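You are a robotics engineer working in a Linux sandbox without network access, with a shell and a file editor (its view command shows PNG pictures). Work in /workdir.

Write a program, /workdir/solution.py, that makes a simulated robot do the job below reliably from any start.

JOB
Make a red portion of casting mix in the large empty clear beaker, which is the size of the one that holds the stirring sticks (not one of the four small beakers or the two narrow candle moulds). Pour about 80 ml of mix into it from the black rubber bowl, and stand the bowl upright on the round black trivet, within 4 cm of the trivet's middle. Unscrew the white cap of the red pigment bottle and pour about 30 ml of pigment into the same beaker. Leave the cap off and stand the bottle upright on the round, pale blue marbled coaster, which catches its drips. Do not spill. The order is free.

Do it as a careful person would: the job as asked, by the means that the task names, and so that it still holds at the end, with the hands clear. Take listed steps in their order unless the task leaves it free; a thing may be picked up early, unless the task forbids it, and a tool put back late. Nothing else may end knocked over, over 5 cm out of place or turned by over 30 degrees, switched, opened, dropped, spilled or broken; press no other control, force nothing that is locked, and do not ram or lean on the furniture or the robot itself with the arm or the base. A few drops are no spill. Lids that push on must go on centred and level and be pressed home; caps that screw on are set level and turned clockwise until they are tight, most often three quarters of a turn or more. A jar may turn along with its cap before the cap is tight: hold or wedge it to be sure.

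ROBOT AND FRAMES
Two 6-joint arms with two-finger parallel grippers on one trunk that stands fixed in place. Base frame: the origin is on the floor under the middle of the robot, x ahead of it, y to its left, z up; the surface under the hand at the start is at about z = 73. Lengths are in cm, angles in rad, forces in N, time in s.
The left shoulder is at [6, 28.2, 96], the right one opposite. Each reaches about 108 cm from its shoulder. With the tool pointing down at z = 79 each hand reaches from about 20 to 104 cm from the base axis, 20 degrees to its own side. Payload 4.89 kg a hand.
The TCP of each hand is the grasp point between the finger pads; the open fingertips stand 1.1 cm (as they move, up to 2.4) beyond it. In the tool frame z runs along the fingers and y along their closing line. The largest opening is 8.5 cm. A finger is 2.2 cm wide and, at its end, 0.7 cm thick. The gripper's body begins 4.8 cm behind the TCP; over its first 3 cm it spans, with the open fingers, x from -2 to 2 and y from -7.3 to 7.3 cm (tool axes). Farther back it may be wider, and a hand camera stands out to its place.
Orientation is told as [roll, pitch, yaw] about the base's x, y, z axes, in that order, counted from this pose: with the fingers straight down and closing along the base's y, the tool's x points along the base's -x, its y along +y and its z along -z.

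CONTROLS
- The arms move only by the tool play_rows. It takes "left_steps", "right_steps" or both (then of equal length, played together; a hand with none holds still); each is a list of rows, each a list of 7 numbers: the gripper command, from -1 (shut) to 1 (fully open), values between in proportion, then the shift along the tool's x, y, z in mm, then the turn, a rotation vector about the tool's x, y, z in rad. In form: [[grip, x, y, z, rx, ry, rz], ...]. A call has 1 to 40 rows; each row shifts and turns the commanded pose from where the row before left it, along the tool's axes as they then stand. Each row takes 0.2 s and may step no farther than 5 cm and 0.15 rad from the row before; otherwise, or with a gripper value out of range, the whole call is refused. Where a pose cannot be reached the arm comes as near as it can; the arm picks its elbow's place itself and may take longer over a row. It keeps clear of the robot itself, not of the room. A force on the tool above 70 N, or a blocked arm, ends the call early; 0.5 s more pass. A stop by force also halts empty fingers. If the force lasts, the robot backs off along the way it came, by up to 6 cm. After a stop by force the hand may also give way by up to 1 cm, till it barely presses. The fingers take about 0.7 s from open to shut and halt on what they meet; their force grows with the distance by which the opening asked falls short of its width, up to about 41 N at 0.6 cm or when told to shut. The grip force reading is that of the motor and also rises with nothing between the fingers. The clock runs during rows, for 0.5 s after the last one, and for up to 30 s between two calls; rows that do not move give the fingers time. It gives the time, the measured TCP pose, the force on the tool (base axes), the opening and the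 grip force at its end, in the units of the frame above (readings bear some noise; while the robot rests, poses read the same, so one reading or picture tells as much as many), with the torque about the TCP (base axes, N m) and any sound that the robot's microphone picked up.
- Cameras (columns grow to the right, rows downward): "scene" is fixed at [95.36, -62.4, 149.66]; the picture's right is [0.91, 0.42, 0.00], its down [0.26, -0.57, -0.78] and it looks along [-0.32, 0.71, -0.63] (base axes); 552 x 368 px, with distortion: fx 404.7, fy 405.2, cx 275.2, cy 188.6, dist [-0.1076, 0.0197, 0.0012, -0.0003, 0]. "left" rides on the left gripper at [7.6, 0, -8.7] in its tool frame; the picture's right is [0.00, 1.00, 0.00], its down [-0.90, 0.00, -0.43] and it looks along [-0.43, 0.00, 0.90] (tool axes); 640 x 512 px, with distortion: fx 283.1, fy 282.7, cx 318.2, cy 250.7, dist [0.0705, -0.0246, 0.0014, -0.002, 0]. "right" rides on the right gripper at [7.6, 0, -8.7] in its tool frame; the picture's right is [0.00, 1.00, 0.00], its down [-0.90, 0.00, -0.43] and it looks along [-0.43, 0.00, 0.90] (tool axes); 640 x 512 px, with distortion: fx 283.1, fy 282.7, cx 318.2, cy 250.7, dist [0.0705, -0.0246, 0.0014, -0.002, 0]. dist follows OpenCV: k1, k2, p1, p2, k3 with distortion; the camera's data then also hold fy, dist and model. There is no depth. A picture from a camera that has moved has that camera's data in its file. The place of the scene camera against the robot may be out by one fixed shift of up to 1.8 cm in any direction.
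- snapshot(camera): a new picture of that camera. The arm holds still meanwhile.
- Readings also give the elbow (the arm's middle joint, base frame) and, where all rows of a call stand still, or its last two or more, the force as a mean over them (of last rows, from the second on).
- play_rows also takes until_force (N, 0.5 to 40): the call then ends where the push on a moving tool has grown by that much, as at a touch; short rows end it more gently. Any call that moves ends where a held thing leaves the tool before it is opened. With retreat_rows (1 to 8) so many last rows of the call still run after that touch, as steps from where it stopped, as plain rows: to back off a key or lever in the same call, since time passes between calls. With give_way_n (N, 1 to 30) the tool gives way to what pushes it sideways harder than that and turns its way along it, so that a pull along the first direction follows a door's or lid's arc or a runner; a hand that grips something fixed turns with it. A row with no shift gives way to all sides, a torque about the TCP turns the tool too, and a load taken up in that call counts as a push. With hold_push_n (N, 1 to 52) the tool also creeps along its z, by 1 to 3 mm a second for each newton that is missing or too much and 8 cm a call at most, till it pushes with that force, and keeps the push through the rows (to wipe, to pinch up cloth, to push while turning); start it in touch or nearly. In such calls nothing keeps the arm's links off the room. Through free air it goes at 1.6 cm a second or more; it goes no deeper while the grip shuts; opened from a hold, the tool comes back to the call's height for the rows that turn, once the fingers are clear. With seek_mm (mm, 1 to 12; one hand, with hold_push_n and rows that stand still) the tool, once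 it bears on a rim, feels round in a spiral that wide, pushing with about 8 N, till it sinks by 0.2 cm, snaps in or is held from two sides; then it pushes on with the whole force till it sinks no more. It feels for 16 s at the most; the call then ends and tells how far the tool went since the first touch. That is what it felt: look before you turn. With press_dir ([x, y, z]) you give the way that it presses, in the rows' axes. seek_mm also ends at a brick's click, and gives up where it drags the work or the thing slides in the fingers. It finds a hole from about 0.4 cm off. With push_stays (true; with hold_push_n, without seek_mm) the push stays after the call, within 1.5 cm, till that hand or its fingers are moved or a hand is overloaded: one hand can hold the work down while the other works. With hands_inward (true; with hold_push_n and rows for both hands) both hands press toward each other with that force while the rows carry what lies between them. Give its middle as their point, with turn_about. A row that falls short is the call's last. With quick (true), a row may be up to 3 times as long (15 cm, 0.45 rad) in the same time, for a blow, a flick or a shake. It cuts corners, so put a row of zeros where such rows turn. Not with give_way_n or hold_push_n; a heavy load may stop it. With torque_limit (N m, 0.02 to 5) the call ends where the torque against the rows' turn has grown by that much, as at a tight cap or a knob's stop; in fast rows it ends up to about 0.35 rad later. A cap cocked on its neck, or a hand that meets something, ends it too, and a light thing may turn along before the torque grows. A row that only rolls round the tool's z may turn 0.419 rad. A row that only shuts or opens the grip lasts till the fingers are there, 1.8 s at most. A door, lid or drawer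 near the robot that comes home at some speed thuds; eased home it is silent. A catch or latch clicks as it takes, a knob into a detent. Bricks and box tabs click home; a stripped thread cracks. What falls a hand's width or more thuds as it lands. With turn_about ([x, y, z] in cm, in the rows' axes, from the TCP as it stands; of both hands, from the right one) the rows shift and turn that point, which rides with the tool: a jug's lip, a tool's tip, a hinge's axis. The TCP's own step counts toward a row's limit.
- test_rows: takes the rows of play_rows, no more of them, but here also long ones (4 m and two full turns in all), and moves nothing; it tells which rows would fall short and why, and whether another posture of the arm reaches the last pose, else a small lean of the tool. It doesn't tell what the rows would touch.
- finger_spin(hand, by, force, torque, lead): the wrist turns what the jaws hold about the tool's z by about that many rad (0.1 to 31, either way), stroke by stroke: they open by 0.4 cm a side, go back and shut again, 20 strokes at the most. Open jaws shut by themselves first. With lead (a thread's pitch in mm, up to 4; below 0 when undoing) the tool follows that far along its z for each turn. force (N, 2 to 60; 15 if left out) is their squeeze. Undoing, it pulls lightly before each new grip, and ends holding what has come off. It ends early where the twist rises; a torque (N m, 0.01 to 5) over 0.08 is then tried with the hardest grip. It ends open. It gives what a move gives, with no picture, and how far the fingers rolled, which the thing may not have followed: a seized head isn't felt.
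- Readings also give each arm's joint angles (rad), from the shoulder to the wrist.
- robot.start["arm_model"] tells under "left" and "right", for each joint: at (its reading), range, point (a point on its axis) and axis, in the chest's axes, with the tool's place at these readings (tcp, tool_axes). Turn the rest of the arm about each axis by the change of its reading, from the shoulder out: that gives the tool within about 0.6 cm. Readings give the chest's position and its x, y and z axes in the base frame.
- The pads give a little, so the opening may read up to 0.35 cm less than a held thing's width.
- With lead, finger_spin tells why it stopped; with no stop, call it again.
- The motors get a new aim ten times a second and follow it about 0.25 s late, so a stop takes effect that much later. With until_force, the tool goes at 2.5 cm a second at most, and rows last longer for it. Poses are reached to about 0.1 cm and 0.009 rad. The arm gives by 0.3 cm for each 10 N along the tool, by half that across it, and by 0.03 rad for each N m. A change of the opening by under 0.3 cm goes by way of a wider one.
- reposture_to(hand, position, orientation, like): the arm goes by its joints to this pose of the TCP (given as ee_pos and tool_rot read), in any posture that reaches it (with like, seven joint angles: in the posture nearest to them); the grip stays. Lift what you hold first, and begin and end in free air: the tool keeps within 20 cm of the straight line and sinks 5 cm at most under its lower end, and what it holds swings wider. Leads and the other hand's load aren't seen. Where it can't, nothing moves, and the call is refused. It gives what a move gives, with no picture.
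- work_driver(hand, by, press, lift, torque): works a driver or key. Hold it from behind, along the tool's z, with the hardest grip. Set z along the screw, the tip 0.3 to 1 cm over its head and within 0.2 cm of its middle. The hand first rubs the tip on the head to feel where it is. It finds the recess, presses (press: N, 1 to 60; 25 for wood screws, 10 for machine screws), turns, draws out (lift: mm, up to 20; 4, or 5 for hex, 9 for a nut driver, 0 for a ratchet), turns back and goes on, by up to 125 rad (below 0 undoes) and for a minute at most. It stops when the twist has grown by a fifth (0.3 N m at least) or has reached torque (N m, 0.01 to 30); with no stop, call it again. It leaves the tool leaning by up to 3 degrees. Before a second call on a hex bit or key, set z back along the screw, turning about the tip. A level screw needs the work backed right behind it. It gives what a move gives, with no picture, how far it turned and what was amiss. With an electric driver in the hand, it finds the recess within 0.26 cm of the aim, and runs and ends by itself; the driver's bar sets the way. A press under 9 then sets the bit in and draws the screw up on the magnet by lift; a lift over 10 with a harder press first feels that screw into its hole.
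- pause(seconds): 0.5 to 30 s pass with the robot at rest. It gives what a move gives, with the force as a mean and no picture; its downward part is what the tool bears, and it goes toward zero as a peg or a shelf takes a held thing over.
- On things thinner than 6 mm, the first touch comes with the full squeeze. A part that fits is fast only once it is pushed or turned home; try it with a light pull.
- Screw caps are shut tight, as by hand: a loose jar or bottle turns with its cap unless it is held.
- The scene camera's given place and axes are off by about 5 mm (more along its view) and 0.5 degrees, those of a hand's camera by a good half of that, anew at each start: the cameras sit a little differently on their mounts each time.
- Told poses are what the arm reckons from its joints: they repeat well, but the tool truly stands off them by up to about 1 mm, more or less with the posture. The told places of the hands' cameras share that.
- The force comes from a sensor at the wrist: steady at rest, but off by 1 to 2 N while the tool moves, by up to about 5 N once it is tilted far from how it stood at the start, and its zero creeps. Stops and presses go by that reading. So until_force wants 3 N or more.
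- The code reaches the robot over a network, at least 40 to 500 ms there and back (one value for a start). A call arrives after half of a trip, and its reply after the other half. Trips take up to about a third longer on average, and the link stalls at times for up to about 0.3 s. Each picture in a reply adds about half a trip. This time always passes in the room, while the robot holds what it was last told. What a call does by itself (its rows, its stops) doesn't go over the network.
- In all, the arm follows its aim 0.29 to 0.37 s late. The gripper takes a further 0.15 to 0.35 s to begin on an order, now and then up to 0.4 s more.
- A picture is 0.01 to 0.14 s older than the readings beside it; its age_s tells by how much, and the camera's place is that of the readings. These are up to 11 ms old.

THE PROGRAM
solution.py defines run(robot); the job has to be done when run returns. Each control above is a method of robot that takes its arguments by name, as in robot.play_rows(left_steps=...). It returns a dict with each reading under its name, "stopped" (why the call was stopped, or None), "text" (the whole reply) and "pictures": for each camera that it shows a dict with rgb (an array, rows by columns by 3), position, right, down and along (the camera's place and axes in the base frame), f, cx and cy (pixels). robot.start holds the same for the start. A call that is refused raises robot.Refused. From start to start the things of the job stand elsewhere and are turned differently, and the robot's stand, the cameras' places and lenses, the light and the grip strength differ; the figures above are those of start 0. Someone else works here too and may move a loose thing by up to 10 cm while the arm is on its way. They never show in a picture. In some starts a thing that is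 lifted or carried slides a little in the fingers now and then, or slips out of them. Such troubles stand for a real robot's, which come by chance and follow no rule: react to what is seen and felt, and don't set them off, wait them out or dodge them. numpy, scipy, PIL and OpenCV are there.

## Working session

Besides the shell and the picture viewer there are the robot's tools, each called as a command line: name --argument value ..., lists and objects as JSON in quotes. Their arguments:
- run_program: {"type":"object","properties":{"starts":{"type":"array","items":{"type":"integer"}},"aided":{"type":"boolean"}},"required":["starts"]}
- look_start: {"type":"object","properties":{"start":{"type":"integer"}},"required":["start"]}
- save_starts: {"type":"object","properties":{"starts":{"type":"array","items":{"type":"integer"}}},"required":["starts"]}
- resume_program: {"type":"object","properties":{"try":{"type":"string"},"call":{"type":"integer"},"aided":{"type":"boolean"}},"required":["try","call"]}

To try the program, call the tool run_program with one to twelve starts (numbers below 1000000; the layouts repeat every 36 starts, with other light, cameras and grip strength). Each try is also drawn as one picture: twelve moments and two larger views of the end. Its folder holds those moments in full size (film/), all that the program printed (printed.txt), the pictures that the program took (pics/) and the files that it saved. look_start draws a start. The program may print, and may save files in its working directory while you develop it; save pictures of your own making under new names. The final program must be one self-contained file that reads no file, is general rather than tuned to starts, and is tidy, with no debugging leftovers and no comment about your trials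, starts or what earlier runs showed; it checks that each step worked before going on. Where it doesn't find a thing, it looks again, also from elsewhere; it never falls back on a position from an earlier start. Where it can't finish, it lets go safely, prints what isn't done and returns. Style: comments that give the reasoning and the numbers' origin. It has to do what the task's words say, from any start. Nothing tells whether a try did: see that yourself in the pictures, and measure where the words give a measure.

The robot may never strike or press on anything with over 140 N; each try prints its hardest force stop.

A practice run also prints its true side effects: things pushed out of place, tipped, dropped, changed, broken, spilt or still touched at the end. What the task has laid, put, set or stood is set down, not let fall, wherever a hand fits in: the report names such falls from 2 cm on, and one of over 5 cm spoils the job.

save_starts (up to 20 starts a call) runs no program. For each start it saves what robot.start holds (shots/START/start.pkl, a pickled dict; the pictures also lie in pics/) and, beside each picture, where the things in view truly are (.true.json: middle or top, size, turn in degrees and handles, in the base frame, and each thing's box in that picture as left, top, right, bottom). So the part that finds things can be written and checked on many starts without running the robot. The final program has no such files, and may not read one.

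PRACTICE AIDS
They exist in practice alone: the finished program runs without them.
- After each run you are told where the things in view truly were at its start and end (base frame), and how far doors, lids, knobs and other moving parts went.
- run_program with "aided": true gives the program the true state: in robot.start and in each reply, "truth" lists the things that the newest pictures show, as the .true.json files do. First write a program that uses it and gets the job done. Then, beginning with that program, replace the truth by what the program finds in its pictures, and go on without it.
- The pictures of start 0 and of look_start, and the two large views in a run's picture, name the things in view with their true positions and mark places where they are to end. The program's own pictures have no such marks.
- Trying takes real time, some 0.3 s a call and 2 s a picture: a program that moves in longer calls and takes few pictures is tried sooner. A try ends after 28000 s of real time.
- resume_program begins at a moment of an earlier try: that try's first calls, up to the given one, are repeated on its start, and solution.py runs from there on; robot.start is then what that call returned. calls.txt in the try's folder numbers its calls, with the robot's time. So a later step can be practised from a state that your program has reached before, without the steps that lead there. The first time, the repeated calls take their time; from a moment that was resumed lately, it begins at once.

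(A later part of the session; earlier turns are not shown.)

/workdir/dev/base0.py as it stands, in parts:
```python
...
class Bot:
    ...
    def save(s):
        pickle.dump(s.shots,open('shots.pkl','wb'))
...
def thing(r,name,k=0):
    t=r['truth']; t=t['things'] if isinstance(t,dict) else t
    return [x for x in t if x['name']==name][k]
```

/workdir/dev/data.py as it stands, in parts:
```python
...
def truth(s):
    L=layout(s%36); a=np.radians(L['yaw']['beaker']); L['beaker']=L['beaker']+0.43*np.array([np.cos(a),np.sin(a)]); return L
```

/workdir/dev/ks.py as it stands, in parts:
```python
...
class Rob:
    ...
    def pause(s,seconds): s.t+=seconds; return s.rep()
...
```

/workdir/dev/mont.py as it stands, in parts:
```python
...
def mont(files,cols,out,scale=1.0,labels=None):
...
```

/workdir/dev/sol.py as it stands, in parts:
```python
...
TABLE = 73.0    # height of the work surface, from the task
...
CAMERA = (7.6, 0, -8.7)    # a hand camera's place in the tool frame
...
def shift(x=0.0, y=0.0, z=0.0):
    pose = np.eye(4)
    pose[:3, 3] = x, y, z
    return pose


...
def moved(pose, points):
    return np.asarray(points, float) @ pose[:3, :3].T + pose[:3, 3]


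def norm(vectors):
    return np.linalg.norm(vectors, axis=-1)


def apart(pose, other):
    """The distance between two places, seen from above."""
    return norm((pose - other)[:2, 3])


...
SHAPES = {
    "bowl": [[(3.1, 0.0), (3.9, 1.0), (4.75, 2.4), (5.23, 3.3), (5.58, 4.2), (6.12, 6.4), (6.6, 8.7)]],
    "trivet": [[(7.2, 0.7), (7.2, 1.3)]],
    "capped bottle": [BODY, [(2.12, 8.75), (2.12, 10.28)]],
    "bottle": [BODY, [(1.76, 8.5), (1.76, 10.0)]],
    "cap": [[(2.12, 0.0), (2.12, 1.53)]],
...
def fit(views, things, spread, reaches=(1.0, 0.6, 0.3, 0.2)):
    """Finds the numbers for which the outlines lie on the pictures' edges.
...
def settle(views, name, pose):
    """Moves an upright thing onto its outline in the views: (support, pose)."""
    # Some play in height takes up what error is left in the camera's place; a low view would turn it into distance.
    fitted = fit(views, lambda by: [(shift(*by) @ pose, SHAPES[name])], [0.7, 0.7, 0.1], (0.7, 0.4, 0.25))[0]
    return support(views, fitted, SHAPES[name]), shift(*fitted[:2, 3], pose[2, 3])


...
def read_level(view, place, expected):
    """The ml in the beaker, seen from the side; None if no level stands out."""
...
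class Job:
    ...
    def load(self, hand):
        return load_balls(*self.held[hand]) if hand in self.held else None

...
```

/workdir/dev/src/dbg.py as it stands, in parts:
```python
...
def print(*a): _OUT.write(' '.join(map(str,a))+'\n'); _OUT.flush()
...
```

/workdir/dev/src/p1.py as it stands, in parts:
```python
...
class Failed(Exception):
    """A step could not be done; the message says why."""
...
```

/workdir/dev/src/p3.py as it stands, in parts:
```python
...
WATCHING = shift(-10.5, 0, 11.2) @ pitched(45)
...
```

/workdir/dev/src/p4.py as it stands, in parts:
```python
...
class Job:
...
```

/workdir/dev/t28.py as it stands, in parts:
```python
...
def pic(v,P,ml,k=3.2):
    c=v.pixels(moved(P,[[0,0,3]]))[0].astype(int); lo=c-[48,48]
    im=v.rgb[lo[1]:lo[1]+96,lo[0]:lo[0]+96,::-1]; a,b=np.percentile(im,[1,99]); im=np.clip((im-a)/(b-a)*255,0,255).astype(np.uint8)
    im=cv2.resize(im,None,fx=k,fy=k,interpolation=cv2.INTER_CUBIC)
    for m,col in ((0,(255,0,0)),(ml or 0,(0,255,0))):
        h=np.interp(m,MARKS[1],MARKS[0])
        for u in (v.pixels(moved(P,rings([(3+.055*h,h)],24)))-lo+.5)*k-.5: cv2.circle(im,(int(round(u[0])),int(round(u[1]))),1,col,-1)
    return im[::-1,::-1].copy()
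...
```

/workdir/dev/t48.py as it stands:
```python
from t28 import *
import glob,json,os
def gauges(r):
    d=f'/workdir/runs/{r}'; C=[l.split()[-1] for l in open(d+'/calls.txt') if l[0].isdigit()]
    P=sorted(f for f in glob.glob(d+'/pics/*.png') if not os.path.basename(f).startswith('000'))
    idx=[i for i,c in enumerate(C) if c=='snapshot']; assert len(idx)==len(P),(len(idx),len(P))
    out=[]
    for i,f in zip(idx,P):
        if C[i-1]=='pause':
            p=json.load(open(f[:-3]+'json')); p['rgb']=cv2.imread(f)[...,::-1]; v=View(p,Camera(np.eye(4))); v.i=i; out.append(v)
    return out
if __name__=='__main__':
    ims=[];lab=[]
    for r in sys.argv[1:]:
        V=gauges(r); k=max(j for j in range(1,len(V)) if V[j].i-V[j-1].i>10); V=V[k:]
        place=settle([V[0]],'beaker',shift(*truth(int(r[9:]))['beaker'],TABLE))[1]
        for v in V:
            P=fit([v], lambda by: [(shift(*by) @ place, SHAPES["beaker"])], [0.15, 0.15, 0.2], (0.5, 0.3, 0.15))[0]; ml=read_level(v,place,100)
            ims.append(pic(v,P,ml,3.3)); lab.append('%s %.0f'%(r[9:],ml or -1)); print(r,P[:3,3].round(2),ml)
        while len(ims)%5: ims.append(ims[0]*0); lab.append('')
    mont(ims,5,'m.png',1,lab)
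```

```bash
cd /workdir; sed -n 960,1306p solution.py
```

```text
                                    if (norm(known[:, :2] - post[:2]) > known[:, 2]).all()]
        return missing

    def in_place(self, name, view, least=SURE):
        """Whether a thing stands where it was last seen; if so, its place is refined."""
        place = confirm(view, name, self.places[name], least)
        if place is not None:
            self.places[name] = place
        return place is not None

    def approach(self, hand, name, frame, tool):
        """Takes the hand to a pose in a thing's frame, and returns that frame as it is seen from there.

        The thing may have been moved meanwhile, so the hand looks from higher up before it comes down."""
        goal, close = frame @ tool, (name,) if name != "beaker" else ()
        back = (moved(goal, CAMERA) - frame[:3, 3]) * [1, 1, 0]

        def looks(height, *stands):
            """Views from those stands (cm back from the goal, degrees to the side) that the arm has room for."""
            for distance, degrees in stands:
                pose = shift(*moved(turn(degrees * Z), distance * back / norm(back))) @ goal
                with contextlib.suppress(Blocked):
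                    self.travel(hand, self.planner.raised(hand, pose, self.load(hand), TABLE + height), close)
                    yield self.look_past_load(hand)

        first = next(looks(17, (7, 0), (7, 60), (7, -60), (3, 0), (0, 0)), None)
        if first is None:
            raise Blocked(f"there is no room to look at the {name}")
        if self.in_place(name, first):
            self.travel(hand, goal, close)
            if self.in_place(name, self.look_past_load(hand)):
                return shift(*(self.places[name] - frame)[:2, 3]) @ frame
        views = list(itertools.islice(looks(24, (14, -50), (14, 50), (14, 0), (12, -100), (12, 100), (0, 0)), 3))
        place = track(views, name, self.places[name]) if views else None
        if place is None:
            raise Failed(f"the {name} is not where it stood")
        self.places[name] = place
        if apart(place, frame) > STILL:
            raise Moved(f"the {name} keeps being moved")
        self.travel(hand, goal, close)
        return shift(*(place - frame)[:2, 3]) @ frame

    def regauge(self, hand, *others):
        """Looks how the load lies in the fingers, where it settles and may slide. Returns whether it was seen."""
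        load, grasp = self.held[hand]
        if self.arms.width(hand) < EMPTY:
            raise Failed(f"the {load.name} has slipped out of the fingers")
        grasp = in_hand([self.look(hand), *others], load.name, self.arms.pose(hand), grasp)
        if grasp is not None:
            self.held[hand] = load, grasp
        return grasp is not None

    def check_hold(self, hand, *others):
        seen, (load, grasp) = self.regauge(hand, *others), self.held[hand]
        # The pads overlap what they hold by some 2.5 cm; with half of that gone, it had better be taken anew.
        if not (seen and self.arms.grips(hand, load) and grasp[2, 3] < load.grasps[0][2, 3] + 1.3):
            raise Failed(f"the {load.name} lies badly in the fingers")

    # -- getting about

    def both(self, goals):
        self.arms.follow({hand: steps(leg(self.arms.pose(hand), goals[hand]), FAST) for hand in HANDS}, settle=1)

    def load(self, hand):
        return load_balls(*self.held[hand]) if hand in self.held else None

    def travel(self, hand, goal, close=()):
        pace = FAST
        if hand in self.held:
            pace, close = CARRYING, (*close, self.held[hand][0].name)
        legs, = feasible(self.planner.route(hand, self.arms.pose(hand), goal, self.arms.width(hand), self.load(hand),
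                                            close, self.arms.balls(OTHER[hand])), f"move the {hand} arm")
        self.arms.follow({hand: [pose for way in legs for pose in steps(way, pace)]})

    def park(self, hand):
        if norm((self.arms.pose(hand) - PARKED[hand])[:3, 3]) > 2:
            self.travel(hand, PARKED[hand])

    # -- taking and putting

    def choose_grasp(self, load, place, pour=False):
        """The way to take a load, pour from it and put it down at the place: (worth, hand, grasp)."""
        options = []
        for rank, grasp in enumerate(load.grasps):
            for hand in HANDS:
                worths = [self.planner.stand(hand, load, grasp, at)[0] for at in (self.places[load.name], place)]
                if pour and min(worths) > 0:
                    worths.append(self.planner.pouring(hand, load, grasp)[0])
                options.append((min(worths) + 0.05 * np.mean(worths) - 0.05 * rank, hand, grasp))
            if best(options)[0] > 2.5:
                break
        return best(options)

    def seize(self, hand, load, frame, grasp):
        """Shuts the jaws on a standing thing. Returns its frame as it was seen."""
        self.park(OTHER[hand])
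        self.arms.opening[hand] = load.opening
        frame = self.approach(hand, load.name, frame, WAY_IN @ grasp)
        self.arms.move(hand, frame @ WAY_IN @ grasp, frame @ grasp, until_force=BUMP)
        self.arms.jaws(hand, 0)
        if not self.arms.grips(hand, load):
            raise Failed(f"the jaws missed the {load.name}")
        return frame

    def release(self, hand, load, frame):
        self.arms.jaws(hand, load.opening)
        self.arms.move(hand, frame @ WAY_IN @ inv(frame) @ self.arms.pose(hand))

    @again_if_moved
    def pick(self, hand, load, grasp):
        frame, = feasible(self.planner.stand(hand, load, grasp, self.places[load.name]), f"take the {load.name}")
        frame = self.seize(hand, load, frame, grasp)
        self.held[hand], self.places[load.name] = (load, grasp), frame
        self.arms.move(hand, shift(z=3) @ frame @ grasp, pace=LIFTING)
        self.check_hold(hand)

    def set_down(self, hand, frame, sure=False):
        """Lowers the load until what is under it bears it, and lets go. Unless its hold is sure, it may hang lower."""
        (load, grasp), height = self.held[hand], 2 if sure else 6
        self.arms.move(hand, shift(z=height) @ frame @ grasp, until_force=BUMP)
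        if not self.arms.feel(hand, -height - 2):
            raise Failed(f"nothing was felt under the {load.name}")
        del self.held[hand]
        self.places[load.name] = frame
        self.release(hand, load, frame)

    def put_at(self, hand, place):
        load, grasp = self.held[hand]
        frame, = feasible(self.planner.stand(hand, load, grasp, place), f"put the {load.name} down")
        self.travel(hand, frame @ WAY_IN @ grasp)
        self.regauge(hand)
        self.set_down(hand, frame)

    @again_if_moved
    def put_on_rest(self, hand):
        vessel, grasp = self.held[hand]
        frame, = feasible(self.planner.stand(hand, vessel, grasp, self.planner.top(vessel.rest)),
                          f"reach the {vessel.rest}")
        frame = self.approach(hand, vessel.rest, frame, shift(z=1) @ WAY_IN @ grasp)
        self.set_down(hand, frame, sure=self.regauge(hand))

    # -- pouring

    def lacking(self, vessel):
        """By how many degrees of tilt its portion falls short. Under half a degree is none: the arm is no finer."""
        degrees = (vessel.portion - self.poured[vessel.name]) / vessel.ml_per_degree
        return degrees if degrees > 0.5 else 0

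    def tilt(self, hand, frame):
        axis = (inv(frame) @ self.arms.pose(hand) @ inv(self.held[hand][1]))[:3, 2]
        return np.degrees(np.arctan2(axis[0], axis[2]))

    def tip(self, hand, frame, degrees, per_row):
        (vessel, grasp), first = self.held[hand], self.tilt(hand, frame)
        poses = [frame @ tilted(vessel, angle) @ grasp
                 for angle in np.linspace(first, degrees, int(abs(degrees - first) / per_row) + 2)]
        self.arms.follow({hand: steps(leg(self.arms.pose(hand), poses[0]), CAREFUL) + poses[1:]})

    def gauge(self, watcher, name, trust=1.0):
        """Checks that the beaker is still there, and books its level to the named vessel. Returns the view."""
        self.arms.wait(1.5)    # for the last drops to fall and the surface to calm
        view = self.look(watcher)
        # Its place is kept as it is: under a filled beaker, the shadow can pass for the foot.
        if confirm(view, "beaker", self.places["beaker"], LIKELY) is None:
            raise Moved("the beaker keeps being moved")
        level = read_level(view, self.places["beaker"], self.level) if self.level else None
        if level is not None:
            surplus = trust * (level - self.level)
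            self.level += surplus
            if self.poured[name]:    # else this is the level that its portion counts from
                self.poured[name] += surplus
        return view

    def measure_out(self, hand, frame):
        """Tips the vessel in a few dips, each a little farther, and has the other hand read the level between."""
        vessel, _ = self.held[hand]
        name, brink, rate = vessel.name, vessel.onset - BRINK, vessel.ml_per_degree
        self.tip(hand, frame, brink, 3.0)
        self.check_hold(hand, self.gauge(OTHER[hand], name))
        # Until something has run, the tilt is known to 3 degrees only. So the first dip stops 4 degrees
        # short of the portion, and the next ones feel their way by 1.5 degrees.
        degrees, running = vessel.onset + min(self.poured[name] / rate, vessel.portion / rate - 4 - 1.5), False
        for _ in range(10):
            lacking, before = self.lacking(vessel), self.level
            if not lacking:
                return
            farther = lacking if running else max(lacking - 4, 1.5)
            degrees += farther
            self.tip(hand, frame, degrees, 0.7)
            # This reckoning stands if the level cannot be read.
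            self.poured[name] += farther * rate
            self.level += farther * rate
            self.arms.wait(2.5)    # by then the stream has stopped
            self.tip(hand, frame, brink, 2.0)
            # Glare can shift the level by a pixel, or 3 ml; for a small top-up the reckoning is as good as that.
            view = self.gauge(OTHER[hand], name, trust=0.5 if farther < 1.5 else 1.0)
            running = running or self.level > before + 4
            # If it has swung back in the fingers, the level may fall short for that; once made up for is enough.
            believed = self.tilt(hand, frame)
            self.check_hold(hand, view)
            degrees -= max(0, believed - self.tilt(hand, frame))
        raise Failed(f"too little runs out of the {name}")

    @again_if_moved
    def pour(self, hand):
        (vessel, grasp), watcher = self.held[hand], OTHER[hand]
        frame, seat = feasible(self.planner.pouring(hand, vessel, grasp), "pour")
        self.park(watcher)
        self.travel(hand, frame @ tilted(vessel, 0) @ grasp, ("beaker",))
        frame[:3, 3] = self.approach(watcher, "beaker", seat, WATCHING)[:3, 3]
        self.check_hold(hand)
        try:
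            self.measure_out(hand, frame)
        finally:
            self.tip(hand, frame, 0, 3.0)
        self.park(watcher)

    def serve(self, vessel):
        pour = self.lacking(vessel) > 0
        hand, grasp = feasible(self.choose_grasp(vessel, self.planner.top(vessel.rest), pour),
                               f"handle the {vessel.name}")
        self.pick(hand, vessel, grasp)
        if pour:
            self.pour(hand)
        self.put_on_rest(hand)
        self.stood.add(vessel.name)

    # -- the cap

    def make_room(self):
        """Stands the bottle on a barer spot if two hands have too little room where it is."""
        here = self.planner.uncapping(self.places[CAPPED.name])[0]
        if here > 1.5:
            return
        options = [(here + 0.5, None, None, None)]
        for spot in self.planner.free_spots(CAPPED.name)[:8]:
            worth, hand, grasp = self.choose_grasp(CAPPED, spot)
            options.append((min(worth + 1, self.planner.uncapping(spot)[0]), hand, grasp, spot))
            if options[-1][0] > 2.5:
                break
        _, hand, grasp, spot = best(options)
        if hand:
            self.pick(hand, CAPPED, grasp)
            self.put_at(hand, spot)

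    def unscrew(self, hand, frame):
        """Turns the cap stroke by stroke, until it follows a light pull."""
        self.arms.opening[hand] = CAP.opening
        self.travel(hand, shift(z=12) @ frame @ turn(-STROKE * Z) @ CAP_GRASP)
        # The holding fingers may have shifted the bottle, and a hand off the axis binds the thread.
        if not self.in_place(CAPPED.name, self.look(hand), LIKELY):
            raise Failed("the cap is not to be seen")
        frame[:3, 3] = self.places[CAPPED.name][:3, 3]
        back, forth = (frame @ turn(degrees * Z) @ CAP_GRASP for degrees in (-STROKE, STROKE))
        self.arms.move(hand, shift(z=3) @ back)
        self.arms.move(hand, back, until_force=BUMP)
        for _ in range(18):    # three full turns
            self.arms.jaws(hand, 0)
            if not self.arms.grips(hand, CAP):
                raise Failed("the jaws missed the cap")
            self.arms.follow({hand: steps(leg(back, forth), FAST)}, start=back, settle=0)
            if not self.arms.feel(hand, 2.5) and self.arms.grips(hand, CAP):
                self.held[hand] = CAP, CAP.grasps[0]
                self.places[BOTTLE.name] = self.places.pop(CAPPED.name)
                return
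            self.arms.jaws(hand, CAP.opening)
            self.arms.move(hand, back, pace=FAST, settle=0)
        raise Failed("the cap does not come off")

    def lay_cap(self, hand):
        frame, = feasible(self.planner.cap_spot(hand), "lay the cap down")
        self.travel(hand, shift(z=3) @ frame @ CAP.grasps[0])
        self.set_down(hand, frame, sure=True)

    @again_if_moved
    def uncap(self):
        self.make_room()
        holder, frame, turned = feasible(self.planner.uncapping(self.places[CAPPED.name]), "unscrew the cap")
        hand = OTHER[holder]
        frame = self.seize(holder, CAPPED, frame, STEADYING)
        self.unscrew(hand, turned)
        self.rise(hand)
        self.park(hand)
        self.release(holder, CAPPED, frame)
        self.park(holder)
        self.lay_cap(hand)

    # -- the whole

    def rise(self, hand):
        self.arms.move(hand, self.planner.raised(hand, self.arms.pose(hand), self.load(hand), TABLE + 20))

    def clear_away(self):
        """Takes both hands out of the way, the upper one first. What a setback has left in them is put down."""
        self.arms.wait(1)    # for jaws that have lost their load to shut
        self.held = {hand: hold for hand, hold in self.held.items() if self.arms.width(hand) >= EMPTY}
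        for hand in sorted(HANDS, key=lambda hand: -self.arms.pose(hand)[2, 3]):
            load, _ = self.held.get(hand, (None, None))
            if load is None and self.arms.opening[hand] == 0:
                self.arms.jaws(hand, min(WIDEST, self.arms.width(hand) + 2))
            self.rise(hand)
            if not isinstance(load, Vessel):    # parking would tip it
                self.park(hand)
        for hand, (load, _) in list(self.held.items()):
            if load is CAP:
                self.lay_cap(hand)
            else:
                self.put_at(hand, self.places[load.name])
            self.park(hand)

    def at_rest(self, vessel):
        return (vessel.name in self.stood and vessel.name in self.places
                and apart(self.places[vessel.name], self.places[vessel.rest]) <= vessel.leeway)

    def to_do(self):
        """What is left of the job, as (words, step). The bowl goes first: it stands in the way at the bottle."""
        left = []
        for vessel in (BOWL, BOTTLE):
            if vessel is BOTTLE and vessel.name not in self.places:
                left.append(("unscrew the cap", self.uncap))
            serve = functools.partial(self.serve, vessel)
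            if self.lacking(vessel):
                left.append((f"pour {vessel.portion - self.poured[vessel.name]:.0f} ml from the {vessel.name}", serve))
            if not self.at_rest(vessel):
                left.append((f"stand the {vessel.name} on the {vessel.rest}", serve))
        return left


def run(robot):
    job, setbacks = Job(robot), (Failed, robot.Refused)
    # Each round begins with a fresh look, which is also the check of the round before. Four do if all goes well.
    for _ in range(12):
        try:
            job.clear_away()
            job.survey()
            if not job.to_do():
                print("Done, with {bowl:.0f} ml of mix and {bottle:.0f} ml of pigment.".format(**job.poured))
                return
            _, step = job.to_do()[0]
            step()
        except setbacks as reason:
            print(f"Setback: {reason}")
            job.planner.chance += 0.06
    with contextlib.suppress(*setbacks):
        job.clear_away()
    for words, _ in job.to_do():
        print(f"Not done: {words}")
```

```bash
cd /workdir; python -c "
from PIL import Image
import json
ims=[Image.open('runs/023_start257/pics/%s_left.png'%n) for n in ('037','042')]+[Image.open('runs/023_start257/film/02_69s.png').resize((768,512))]
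W=sum(i.width for i in ims);m=Image.new('RGB',(W,512));x=0
for i in ims: m.paste(i,(x,0));x+=i.width
m.save('dev/m.png')
for n in ('035','037','042'): print(json.load(open('runs/023_start257/pics/%s_left.json'%n)))
"
```

```text
{'position': [75.84, 11.47, 101.49], 'right': [-0.3329, 0.9099, -0.2473], 'down': [0.8113, 0.4101, 0.4167], 'along': [0.4807, -0.0619, -0.8747], 'f': 283.1, 'cx': 318.2, 'cy': 250.7, 'fy': 282.7, 'dist': [0.0705, -0.0246, 0.0014, -0.002, 0], 'model': 'radial', 'age_s': 0.015}
{'position': [81.64, 7.78, 100.19], 'right': [-0.3326, 0.9075, -0.2564], 'down': [0.8106, 0.4141, 0.4142], 'along': [0.482, -0.0701, -0.8733], 'f': 283.1, 'cx': 318.2, 'cy': 250.7, 'fy': 282.7, 'dist': [0.0705, -0.0246, 0.0014, -0.002, 0], 'model': 'radial', 'age_s': 0.042}
{'position': [82.34, 5.68, 95.14], 'right': [-0.332, 0.9089, -0.2524], 'down': [0.809, 0.4119, 0.4193], 'along': [0.485, -0.065, -0.8721], 'f': 283.1, 'cx': 318.2, 'cy': 250.7, 'fy': 282.7, 'dist': [0.0705, -0.0246, 0.0014, -0.002, 0], 'model': 'radial', 'age_s': 0.027}
```

View /workdir/dev/m.png

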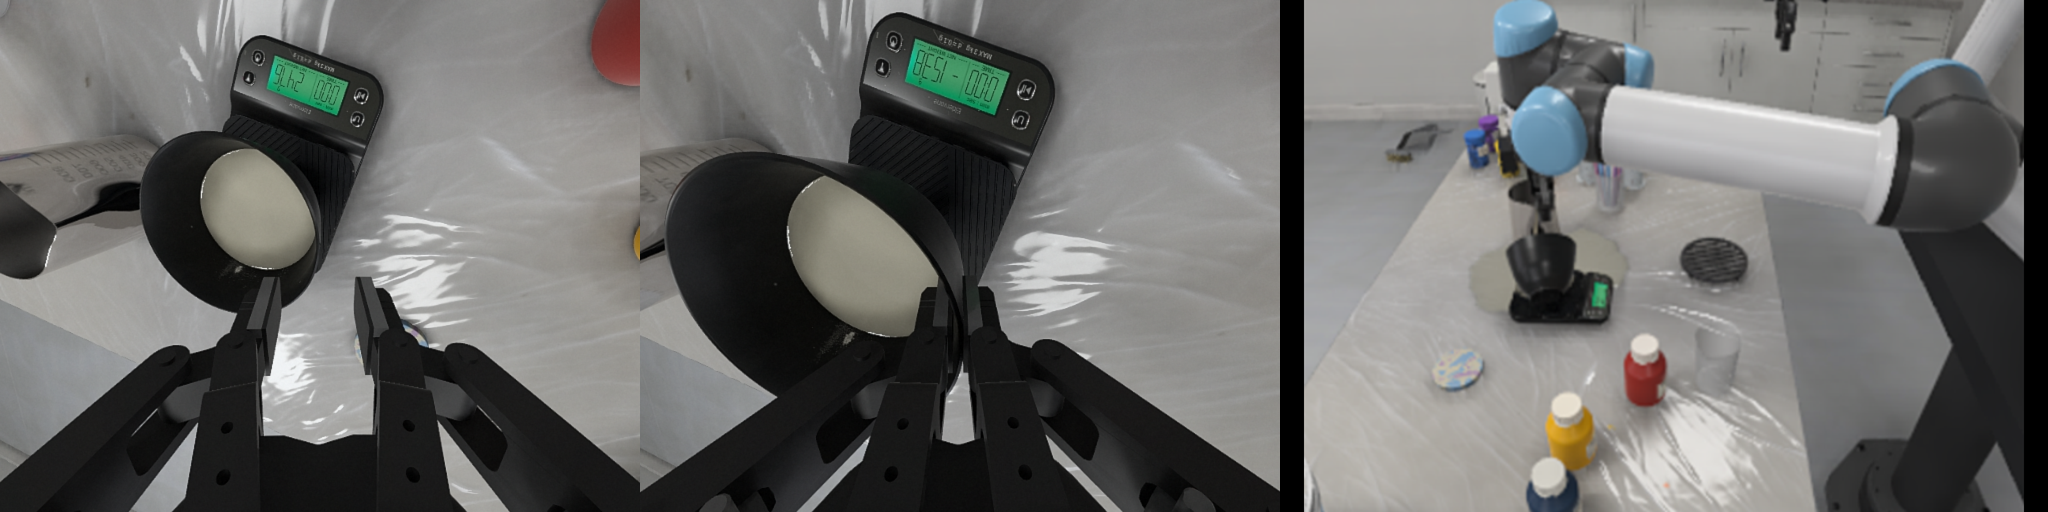

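```bash
cd /workdir; cp solution.py dev/final_023.py; cat > solution.py <<'EOF'
def run(robot):
    keys = ("clock", "left_ee_pos", "left_grip_width", "left_finger_force", "left_wrist_force", "left_wrist_torque",
            "right_grip_width", "right_finger_force", "right_wrist_force", "right_wrist_torque")
    for k in range(2):
        r = robot.pause(seconds=0.5)
        print({k: r[k] for k in keys})
EOF
for s in 253 258 259 282; do echo $s; sed -n 28,38p runs/023_start$s/calls.txt | tr '\n' ';'; echo; done; grep -l "left the tool\|slipped" runs/*/printed.txt
```

```text
253
28 46.0 s play_rows;29 46.3 s snapshot;30 49.0 s play_rows;31 49.1 s snapshot;32 54.1 s play_rows;33 55.7 s play_rows;34 58.3 s play_rows;35 58.5 s snapshot;36 65.3 s play_rows;37 68.7 s play_rows;38 68.8 s snapshot;
258
28 51.5 s play_rows;29 51.7 s snapshot;30 54.3 s play_rows;31 54.6 s snapshot;32 59.8 s play_rows;33 61.6 s play_rows;34 64.4 s play_rows;35 64.7 s snapshot;36 71.4 s play_rows;37 75.0 s play_rows;38 75.3 s snapshot;
259
28 50.5 s play_rows;29 50.9 s snapshot;30 53.8 s play_rows;31 54.1 s snapshot;32 59.4 s play_rows;33 61.1 s play_rows;34 64.0 s play_rows;35 64.4 s snapshot;36 70.1 s play_rows;37 73.9 s play_rows;38 74.2 s snapshot;
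282
28 45.7 s play_rows;29 45.8 s snapshot;30 48.6 s play_rows;31 48.8 s snapshot;32 53.8 s play_rows;33 55.6 s play_rows;34 58.2 s play_rows;35 58.3 s snapshot;36 64.4 s play_rows;37 68.2 s play_rows;38 68.3 s snapshot;
runs/023_start257/printed.txt
```

resume_program --try "023_start257" --call 35

```text
start 257: the program ran to its end; ended at 64 s after 2 calls; force stops 0; side effects: mixing bowl is still touched; picture: runs/024_start257/film.png
truly, at the start (base frame, cm): rubber mixing bowl middle [92.2, 0.4, 80.3], turned -88.0 degrees; large beaker middle [60.8, 17.6, 77.9], turned -122.0 degrees; trivet top [59.9, -13.0, 74.4], turned -160.0 degrees; pigment bottle middle [72.0, 20.0, 78.0], turned -90.0 degrees; blue marbled coaster middle [104.5, 18.1, 73.5], turned -22.0 degrees; red pigment cap middle [72.0, 20.0, 82.5], turned -90.0 degrees; yellow pigment cap middle [82.0, 31.5, 82.5], turned -80.0 degrees; trivet middle [59.9, -13.0, 73.7], turned -160.0 degrees; blue pigment cap middle [82.5, 41.5, 82.5], turned -95.0 degrees; pigment bottle middle [82.0, 31.5, 78.0], turned -80.0 degrees; pigment bottle middle [82.5, 41.5, 78.0], turned -95.0 degrees
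truly, at the end (base frame, cm): rubber mixing bowl middle [92.4, 0.5, 83.3], turned -86.0 degrees; large beaker middle [60.8, 17.6, 77.9], turned -122.0 degrees; trivet top [59.9, -13.0, 74.4], turned -160.0 degrees; pigment bottle middle [72.0, 20.0, 78.0], turned -90.0 degrees; blue marbled coaster middle [104.5, 18.1, 73.5], turned -22.0 degrees; ribbed scale mat middle [92.4, 0.5, 75.8], turned -88.0 degrees; digital scale middle [89.5, 0.3, 74.3], turned -88.0 degrees; unit button middle [83.1, 4.8, 75.1], slid to -0.0 (shut 0.0, open 0.1); timer button middle [81.5, 4.4, 74.8], slid to -0.0 (shut 0.0, open 0.1); tare button middle [83.4, -4.7, 75.1], slid to -0.0 (shut 0.0, open 0.1); power button middle [81.8, -4.4, 74.8], slid to -0.0 (shut 0.0, open 0.1); red pigment cap middle [72.0, 20.0, 82.5], turned -90.0 degrees; steel measuring jug middle [98.8, -17.3, 79.9], turned -66.0 degrees; yellow pigment cap middle [82.0, 31.5, 82.5], turned -80.0 degrees; pigment bottle middle [82.0, 31.5, 78.0], turned -80.0 degrees; blue pigment cap middle [82.5, 41.5, 82.5], turned -95.0 degrees
truly, parts that move: timer button slides from 0 (shut) to 1 (open) mm: -0 at the start, -0 to -0 on the way, -0 at the end; power button slides from 0 (shut) to 1 (open) mm: -0 at the start, -0 to -0 on the way, -0 at the end; unit button slides from 0 (shut) to 1 (open) mm: -0 at the start, -0 to -0 on the way, -0 at the end; tare button slides from 0 (shut) to 1 (open) mm: -0 at the start, -0 to -0 on the way, -0 at the end
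{'clock': 62.3, 'left_ee_pos': [90.28, 6.24, 86.68], 'left_grip_width': 0.45, 'left_finger_force': 39.8, 'left_wrist_force': [-0.2, 0.2, -3.7], 'left_wrist_torque': [0.18, 0.04, 0.02], 'right_grip_width': 8.51, 'right_finger_force': 0.1, 'right_wrist_force': [-0.2, 0.2, 0.3], 'right_wrist_torque': [-0.04, 0.01, 0.0]}
{'clock': 63.5, 'left_ee_pos': [90.28, 6.24, 86.68], 'left_grip_width': 0.45, 'left_finger_force': 39.3, 'left_wrist_force': [0.2, 0.4, -3.9], 'left_wrist_torque': [0.14, 0.12, 0.0], 'right_grip_width': 8.51, 'right_finger_force': 0.0, 'right_wrist_force': [-0.1, 0.3, 0.4], 'right_wrist_torque': [-0.06, 0.01, 0.01]}
```

```bash
cd /workdir; cp dev/final_023.py solution.py; cd dev; cat t49.py; echo ------; cat mont.py; echo -----; cat build.sh; grep -n "nowhere" src/*.py; tail -32 src/p4.py; grep -n "class Moved" -A3 src/*.py
```

```text
from t48 import *
ims=[];lab=[]
for d in sorted(glob.glob('/workdir/runs/022_*')):
    r=d.split('/')[-1]; V=gauges(r); k=max(j for j in range(1,len(V)) if V[j].i-V[j-1].i>10); txt=r
    for first,vs in ((V[0] if r[-3:]!='240' else V[k-1],[V[k-1]]),(V[k],[V[k],V[-1]])):
        place=settle([first],'beaker',shift(*truth(int(r[9:]))['beaker'],TABLE))[1]
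        for v in vs:
            P=fit([v], lambda by: [(shift(*by) @ place, SHAPES["beaker"])], [0.15, 0.15, 0.2], (0.5, 0.3, 0.15))[0]; ml=read_level(v,place,95); txt+=' %.0f'%(ml or -1)
        ims.append(pic(v,P,ml,2.6)); lab.append('%s %.0f'%(r[9:],ml or -1))
    print(txt)
mont(ims,6,'m.png',1,lab)
------
import cv2, numpy as np, sys
def mont(files,cols,out,scale=1.0,labels=None):
    ims=[cv2.imread(f) if isinstance(f,str) else f for f in files]
    ims=[cv2.resize(i,None,fx=scale,fy=scale,interpolation=cv2.INTER_AREA if scale<1 else cv2.INTER_CUBIC) for i in ims]
    h=max(i.shape[0] for i in ims); w=max(i.shape[1] for i in ims)
    rows=(len(ims)+cols-1)//cols
    M=np.zeros((rows*h,cols*w,3),np.uint8)
    for k,i in enumerate(ims):
        i=i.copy()
        if labels: cv2.putText(i,str(labels[k]),(4,18),0,0.6,(0,255,255),2)
        M[k//cols*h:k//cols*h+i.shape[0],k%cols*w:k%cols*w+i.shape[1]]=i
    cv2.imwrite(out,M)
if __name__=='__main__':
    for a in (0,12,24):
        mont([f'/workdir/shots/{s}/pics/000_scene.png' for s in range(a,a+12)],3,f'/workdir/dev/m{a}.png',1.0,list(range(a,a+12)))
-----
#!/bin/sh
cd /workdir/dev/src; cat p1.py p2.py p2b.py p3.py p4.py > ../sol.py
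if [ "$1" = final ]; then cp ../sol.py /workdir/solution.py; else cat ../sol.py dbg.py > /workdir/solution.py; fi
python3 -c "import sys; sys.dont_write_bytecode=True; sys.path.insert(0,'/workdir'); import solution"
src/p4.py:143:        raise Failed(f"the {missing[0]} is nowhere to be seen standing")
        """What is left of the job, as (words, step). The bowl goes first: it stands in the way at the bottle."""
        left = []
        for vessel in (BOWL, BOTTLE):
            if vessel is BOTTLE and vessel.name not in self.places:
                left.append(("unscrew the cap", self.uncap))
            serve = functools.partial(self.serve, vessel)
            if self.lacking(vessel):
                left.append((f"pour {vessel.portion - self.poured[vessel.name]:.0f} ml from the {vessel.name}", serve))
            if not self.at_rest(vessel):
                left.append((f"stand the {vessel.name} on the {vessel.rest}", serve))
        return left


def run(robot):
    job, setbacks = Job(robot), (Failed, robot.Refused)
    # Each round begins with a fresh look, which is also the check of the round before. Four do if all goes well.
    for _ in range(12):
        try:
            job.clear_away()
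            job.survey()
            if not job.to_do():
                print("Done, with {bowl:.0f} ml of mix and {bottle:.0f} ml of pigment.".format(**job.poured))
                return
            _, step = job.to_do()[0]
            step()
        except setbacks as reason:
            print(f"Setback: {reason}")
            job.planner.chance += 0.06
    with contextlib.suppress(*setbacks):
        job.clear_away()
    for words, _ in job.to_do():
        print(f"Not done: {words}")
src/p1.py:40:class Moved(Failed):
src/p1.py-41-    """A thing has been found somewhere else than the step was planned for."""
src/p1.py-42-
src/p1.py-43-
```

```bash
cd /workdir/dev; cat > t51.py <<'EOF'
import sys
from t48 import *
ims=[];lab=[];ends=[];el=[]
for d in sorted(glob.glob('/workdir/runs/%s_*'%sys.argv[1])):
    r=d.split('/')[-1]
    ends.append(sorted(glob.glob(d+'/film/*.png'))[-1]); el.append(r[9:])
    if 'Done' not in open(d+'/printed.txt').read(): continue
    V=gauges(r); k=max(j for j in range(1,len(V)) if V[j].i-V[j-1].i>10); txt=r
    for vs in ([V[k-1]],[V[k],V[-1]]):
        t=vs[0].told; a=t[:2,2]/np.linalg.norm(t[:2,2])
        reach=-moved(WATCHING,CAMERA)[0]
        place=shift(*(t[:2,3]+reach*a),TABLE)
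        place=settle([vs[0]],'beaker',place)[1]
        tp=shift(*truth(int(r[9:]))['beaker'],TABLE)
        if apart(tp,place)<2: place=settle([V[0] if vs[0] is V[k-1] else vs[0]],'beaker',tp)[1]
        for v in vs:
            P=fit([v], lambda by: [(shift(*by) @ place, SHAPES["beaker"])], [0.15, 0.15, 0.2], (0.5, 0.3, 0.15))[0]; ml=read_level(v,place,95); txt+=' %.0f'%(ml or -1)
        ims.append(pic(v,P,ml,2.6)); lab.append('%s %.0f'%(r[9:],ml or -1))
    print(txt)
mont(ims,6,'m.png',1,lab)
mont(ends,3,'m2.png',1,el)
EOF
python t51.py 023
```

```text
023_start253 78 79 110
023_start258 81 78 114
023_start259 76 77 104
023_start267 79 76 106
023_start269 76 78 108
023_start272 81 81 112
023_start274 81 83 114
023_start278 79 79 109
023_start281 78 78 110
023_start282 79 78 111
023_start286 78 78 106
```

View /workdir/dev/m.png

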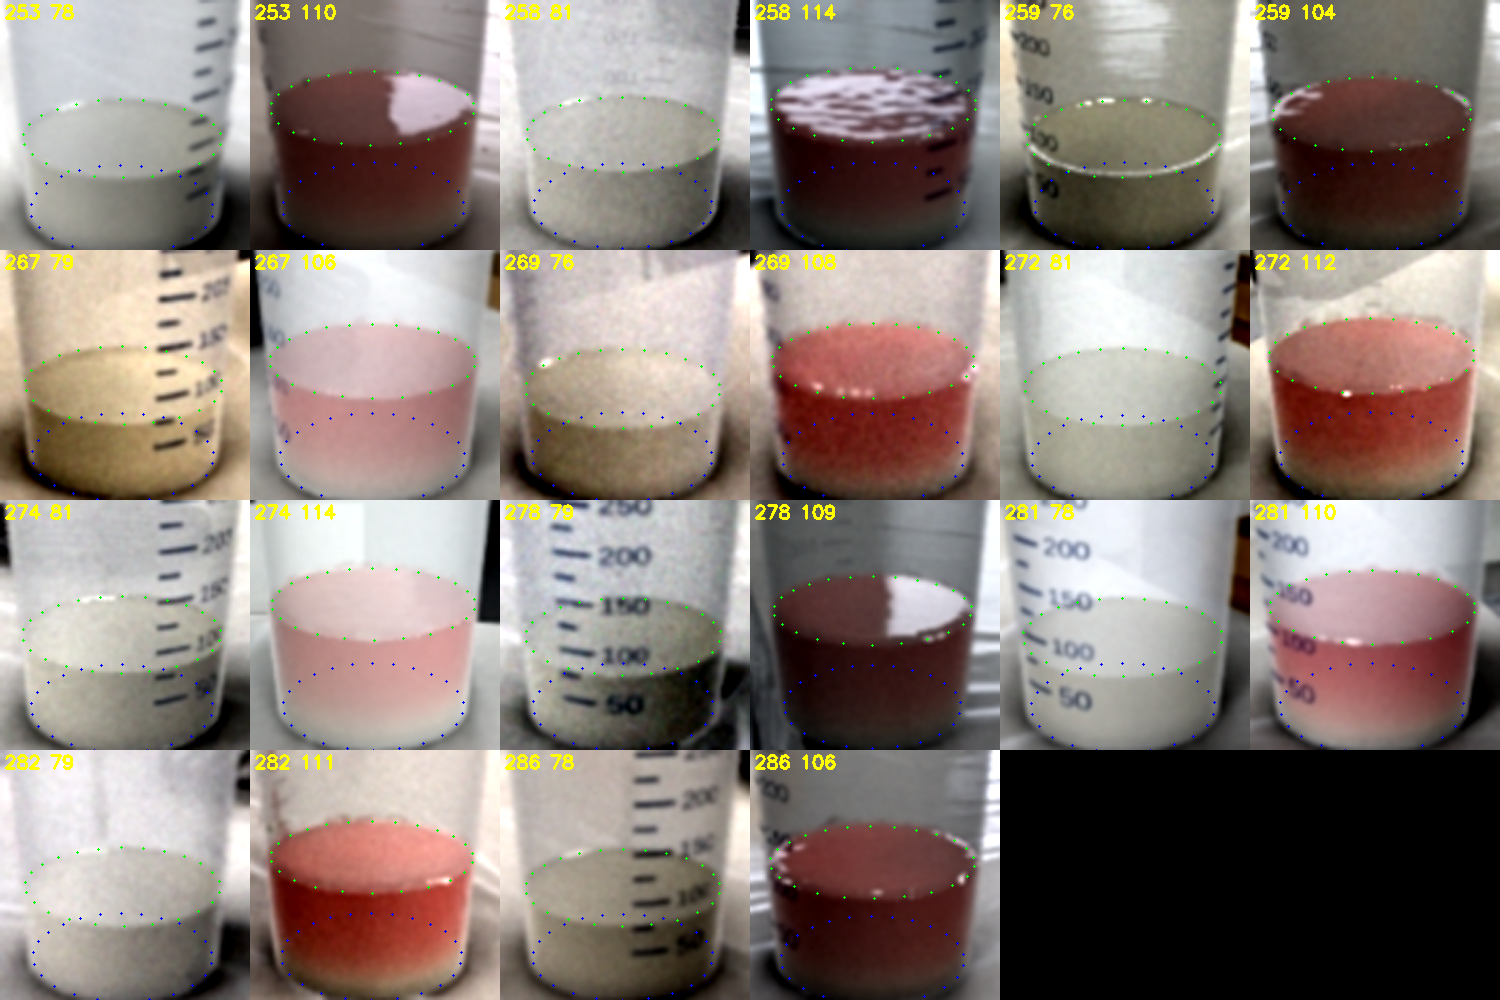

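View /workdir/dev/m2.png

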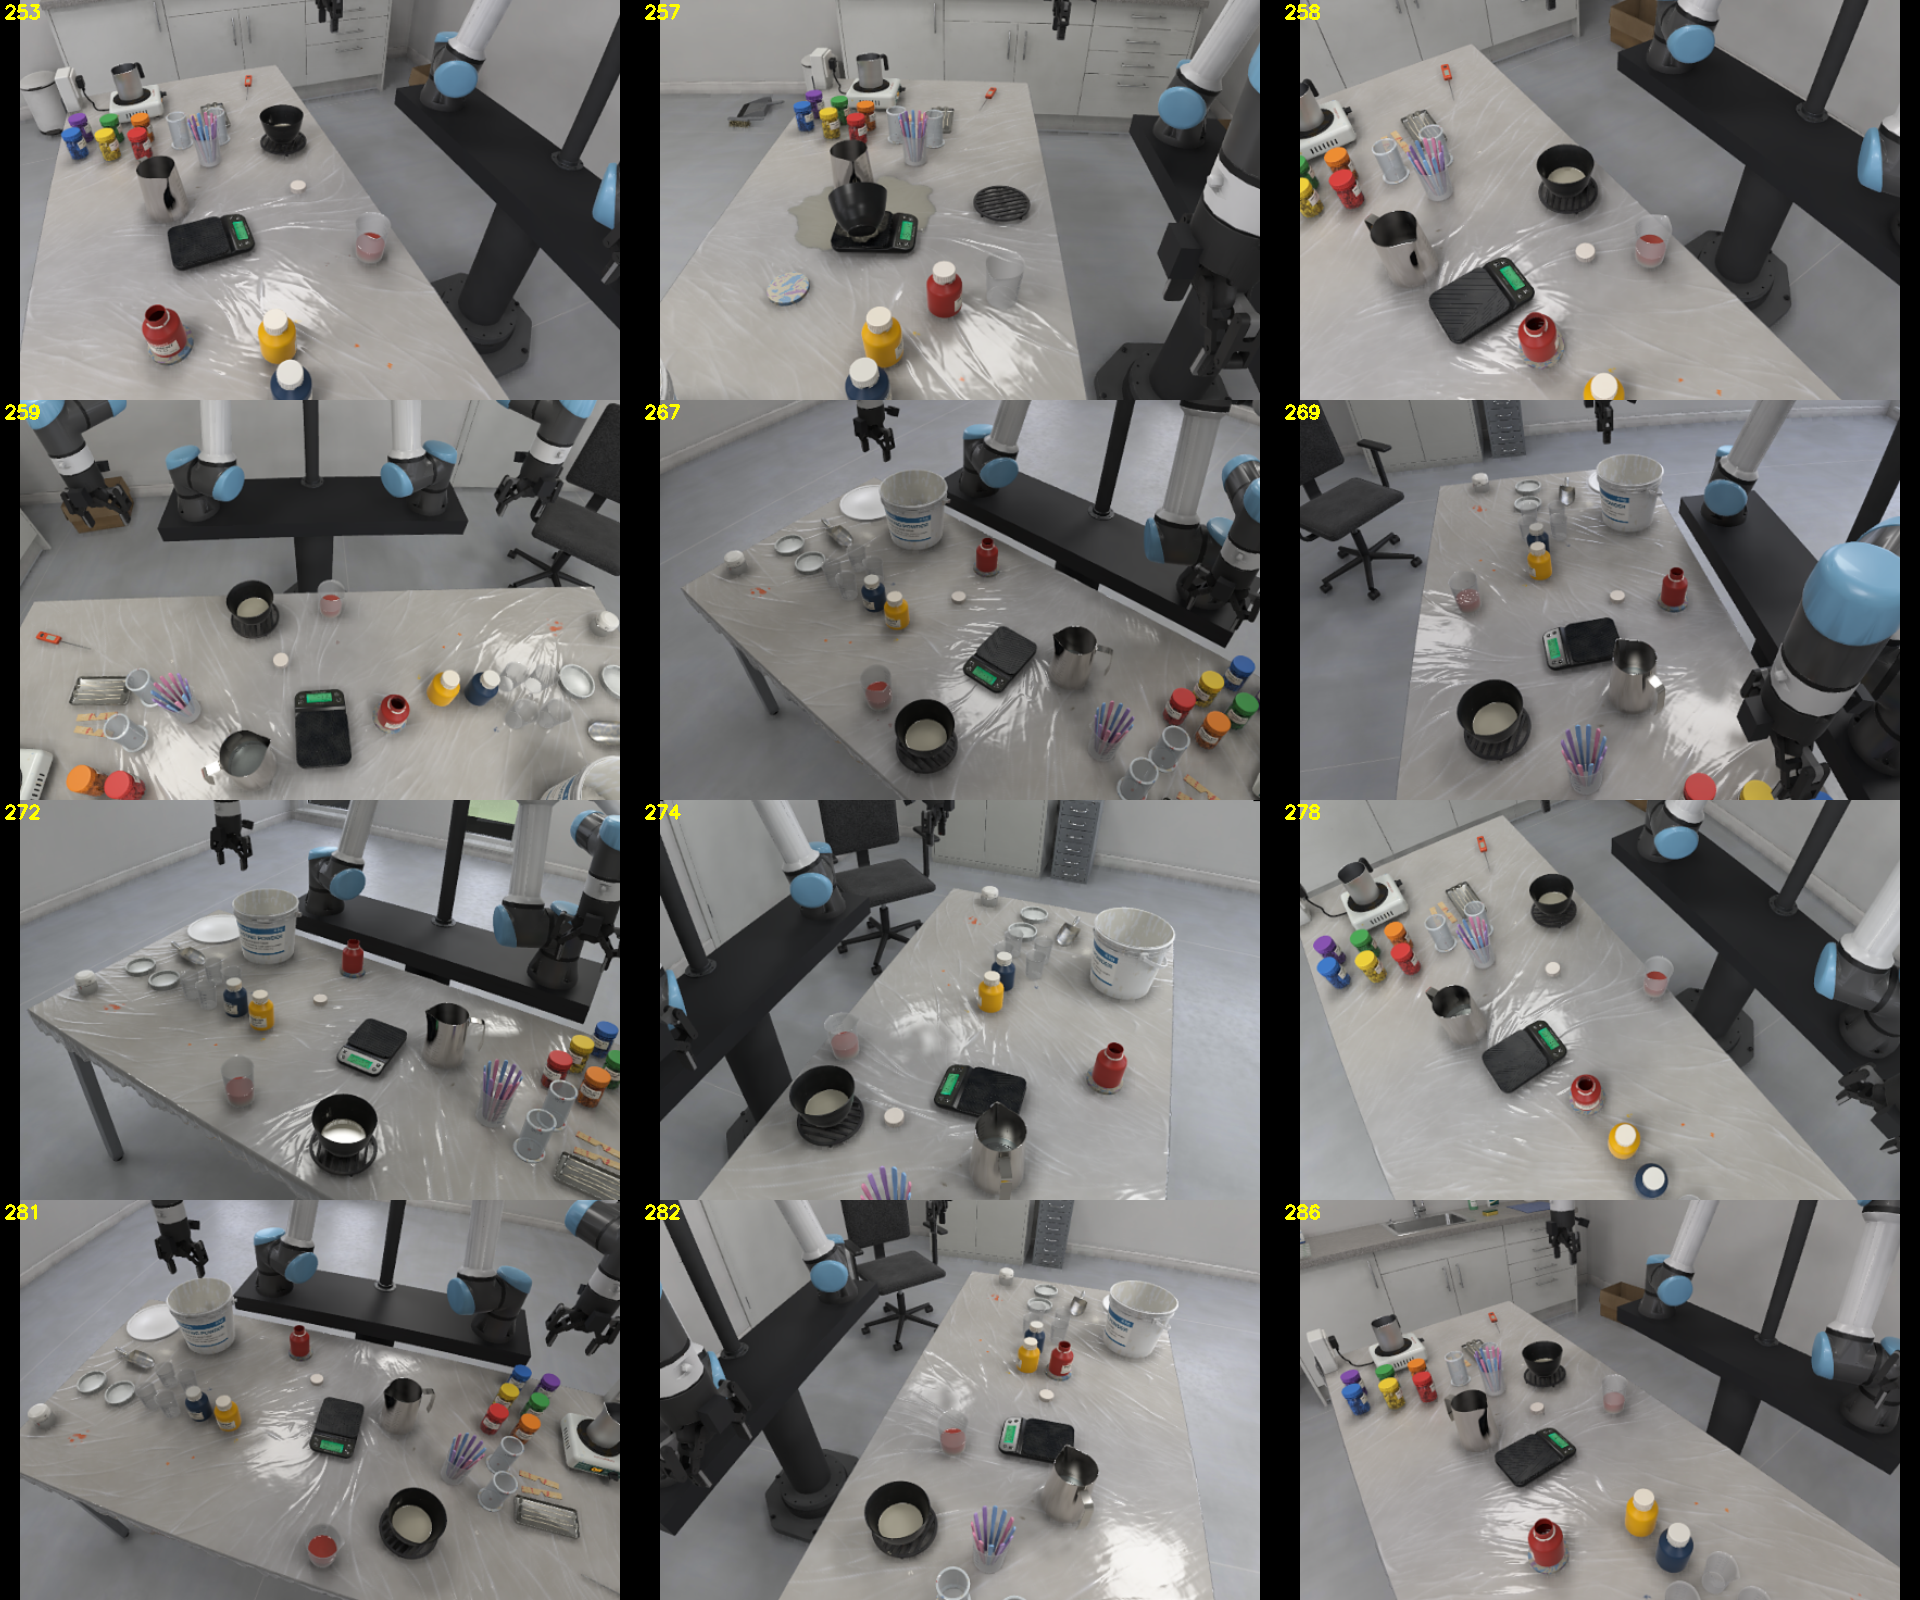

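```bash
cd /workdir/dev; python - <<'EOF'
def sub(f,a,b):
    s=open(f).read(); assert s.count(a)==1,(f,a); open(f,'w').write(s.replace(a,b))
sub('src/p1.py','''    """A thing has been found somewhere else than the step was planned for."""
''','''    """A thing has been found somewhere else than the step was planned for."""


class Lost(Failed):
    """A search of the whole bench has not found a thing."""
''')
sub('src/p4.py','raise Failed(f"the {missing[0]} is nowhere','raise Lost(f"the {missing[0]} is nowhere')
sub('src/p4.py','job, setbacks = Job(robot), (Failed, robot.Refused)','job, setbacks, searches = Job(robot), (Failed, robot.Refused), 0')
sub('src/p4.py','''            job.planner.chance += 0.06
''','''            job.planner.chance += 0.06
            searches = searches + 1 if isinstance(reason, Lost) else 0
            if searches == 3:    # what so many searches in a row miss has toppled or is gone
                break
''')
EOF
./build.sh final; diff final_023.py ../solution.py; awk 'length>120' ../solution.py | wc -l; cp ../solution.py final_026.py
```

```text
43a44,47
> class Lost(Failed):
>     """A search of the whole bench has not found a thing."""
> 
> 
935c939
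<         raise Failed(f"the {missing[0]} is nowhere to be seen standing")
---
>         raise Lost(f"the {missing[0]} is nowhere to be seen standing")
1289c1293
<     job, setbacks = Job(robot), (Failed, robot.Refused)
---
>     job, setbacks, searches = Job(robot), (Failed, robot.Refused), 0
1302a1307,1309
>             searches = searches + 1 if isinstance(reason, Lost) else 0
>             if searches == 3:    # what so many searches in a row miss has toppled or is gone
>                 break
0
```

resume_program --try "023_start257" --call 37

```text
start 257: the program ran to its end; ended at 257 s after 127 calls; force stops 0; side effects: mixing bowl tipped; spilled 153 ml or g; something was spilt; picture: runs/025_start257/film.png
truly, at the start (base frame, cm): rubber mixing bowl middle [92.2, 0.4, 80.3], turned -88.0 degrees; large beaker middle [60.8, 17.6, 77.9], turned -122.0 degrees; trivet top [59.9, -13.0, 74.4], turned -160.0 degrees; pigment bottle middle [72.0, 20.0, 78.0], turned -90.0 degrees; blue marbled coaster middle [104.5, 18.1, 73.5], turned -22.0 degrees; red pigment cap middle [72.0, 20.0, 82.5], turned -90.0 degrees; yellow pigment cap middle [82.0, 31.5, 82.5], turned -80.0 degrees; trivet middle [59.9, -13.0, 73.7], turned -160.0 degrees; blue pigment cap middle [82.5, 41.5, 82.5], turned -95.0 degrees; pigment bottle middle [82.0, 31.5, 78.0], turned -80.0 degrees; pigment bottle middle [82.5, 41.5, 78.0], turned -95.0 degrees
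truly, at the end (base frame, cm): rubber mixing bowl middle [92.0, 1.8, 80.9], turned -93.0 degrees; large beaker middle [60.8, 17.6, 77.9], turned -122.0 degrees; trivet top [59.9, -13.0, 74.4], turned -160.0 degrees; pigment bottle middle [72.0, 20.0, 78.0], turned -90.0 degrees; blue marbled coaster middle [104.5, 18.1, 73.5], turned -22.0 degrees
truly, parts that move: unit button slides from 0 (shut) to 1 (open) mm: -0 at the start, -0 to -0 on the way, -0 at the end; timer button slides from 0 (shut) to 1 (open) mm: -0 at the start, -0 to -0 on the way, -0 at the end; tare button slides from 0 (shut) to 1 (open) mm: -0 at the start, -0 to -0 on the way, -0 at the end; power button slides from 0 (shut) to 1 (open) mm: -0 at the start, -0 to -0 on the way, -0 at the end
Setback: the bowl is nowhere to be seen standing
Setback: the bowl is nowhere to be seen standing
Setback: the bowl is nowhere to be seen standing
Not done: pour 80 ml from the bowl
Not done: stand the bowl on the trivet
Not done: unscrew the cap
Not done: pour 30 ml from the bottle
Not done: stand the bottle on the coaster
```

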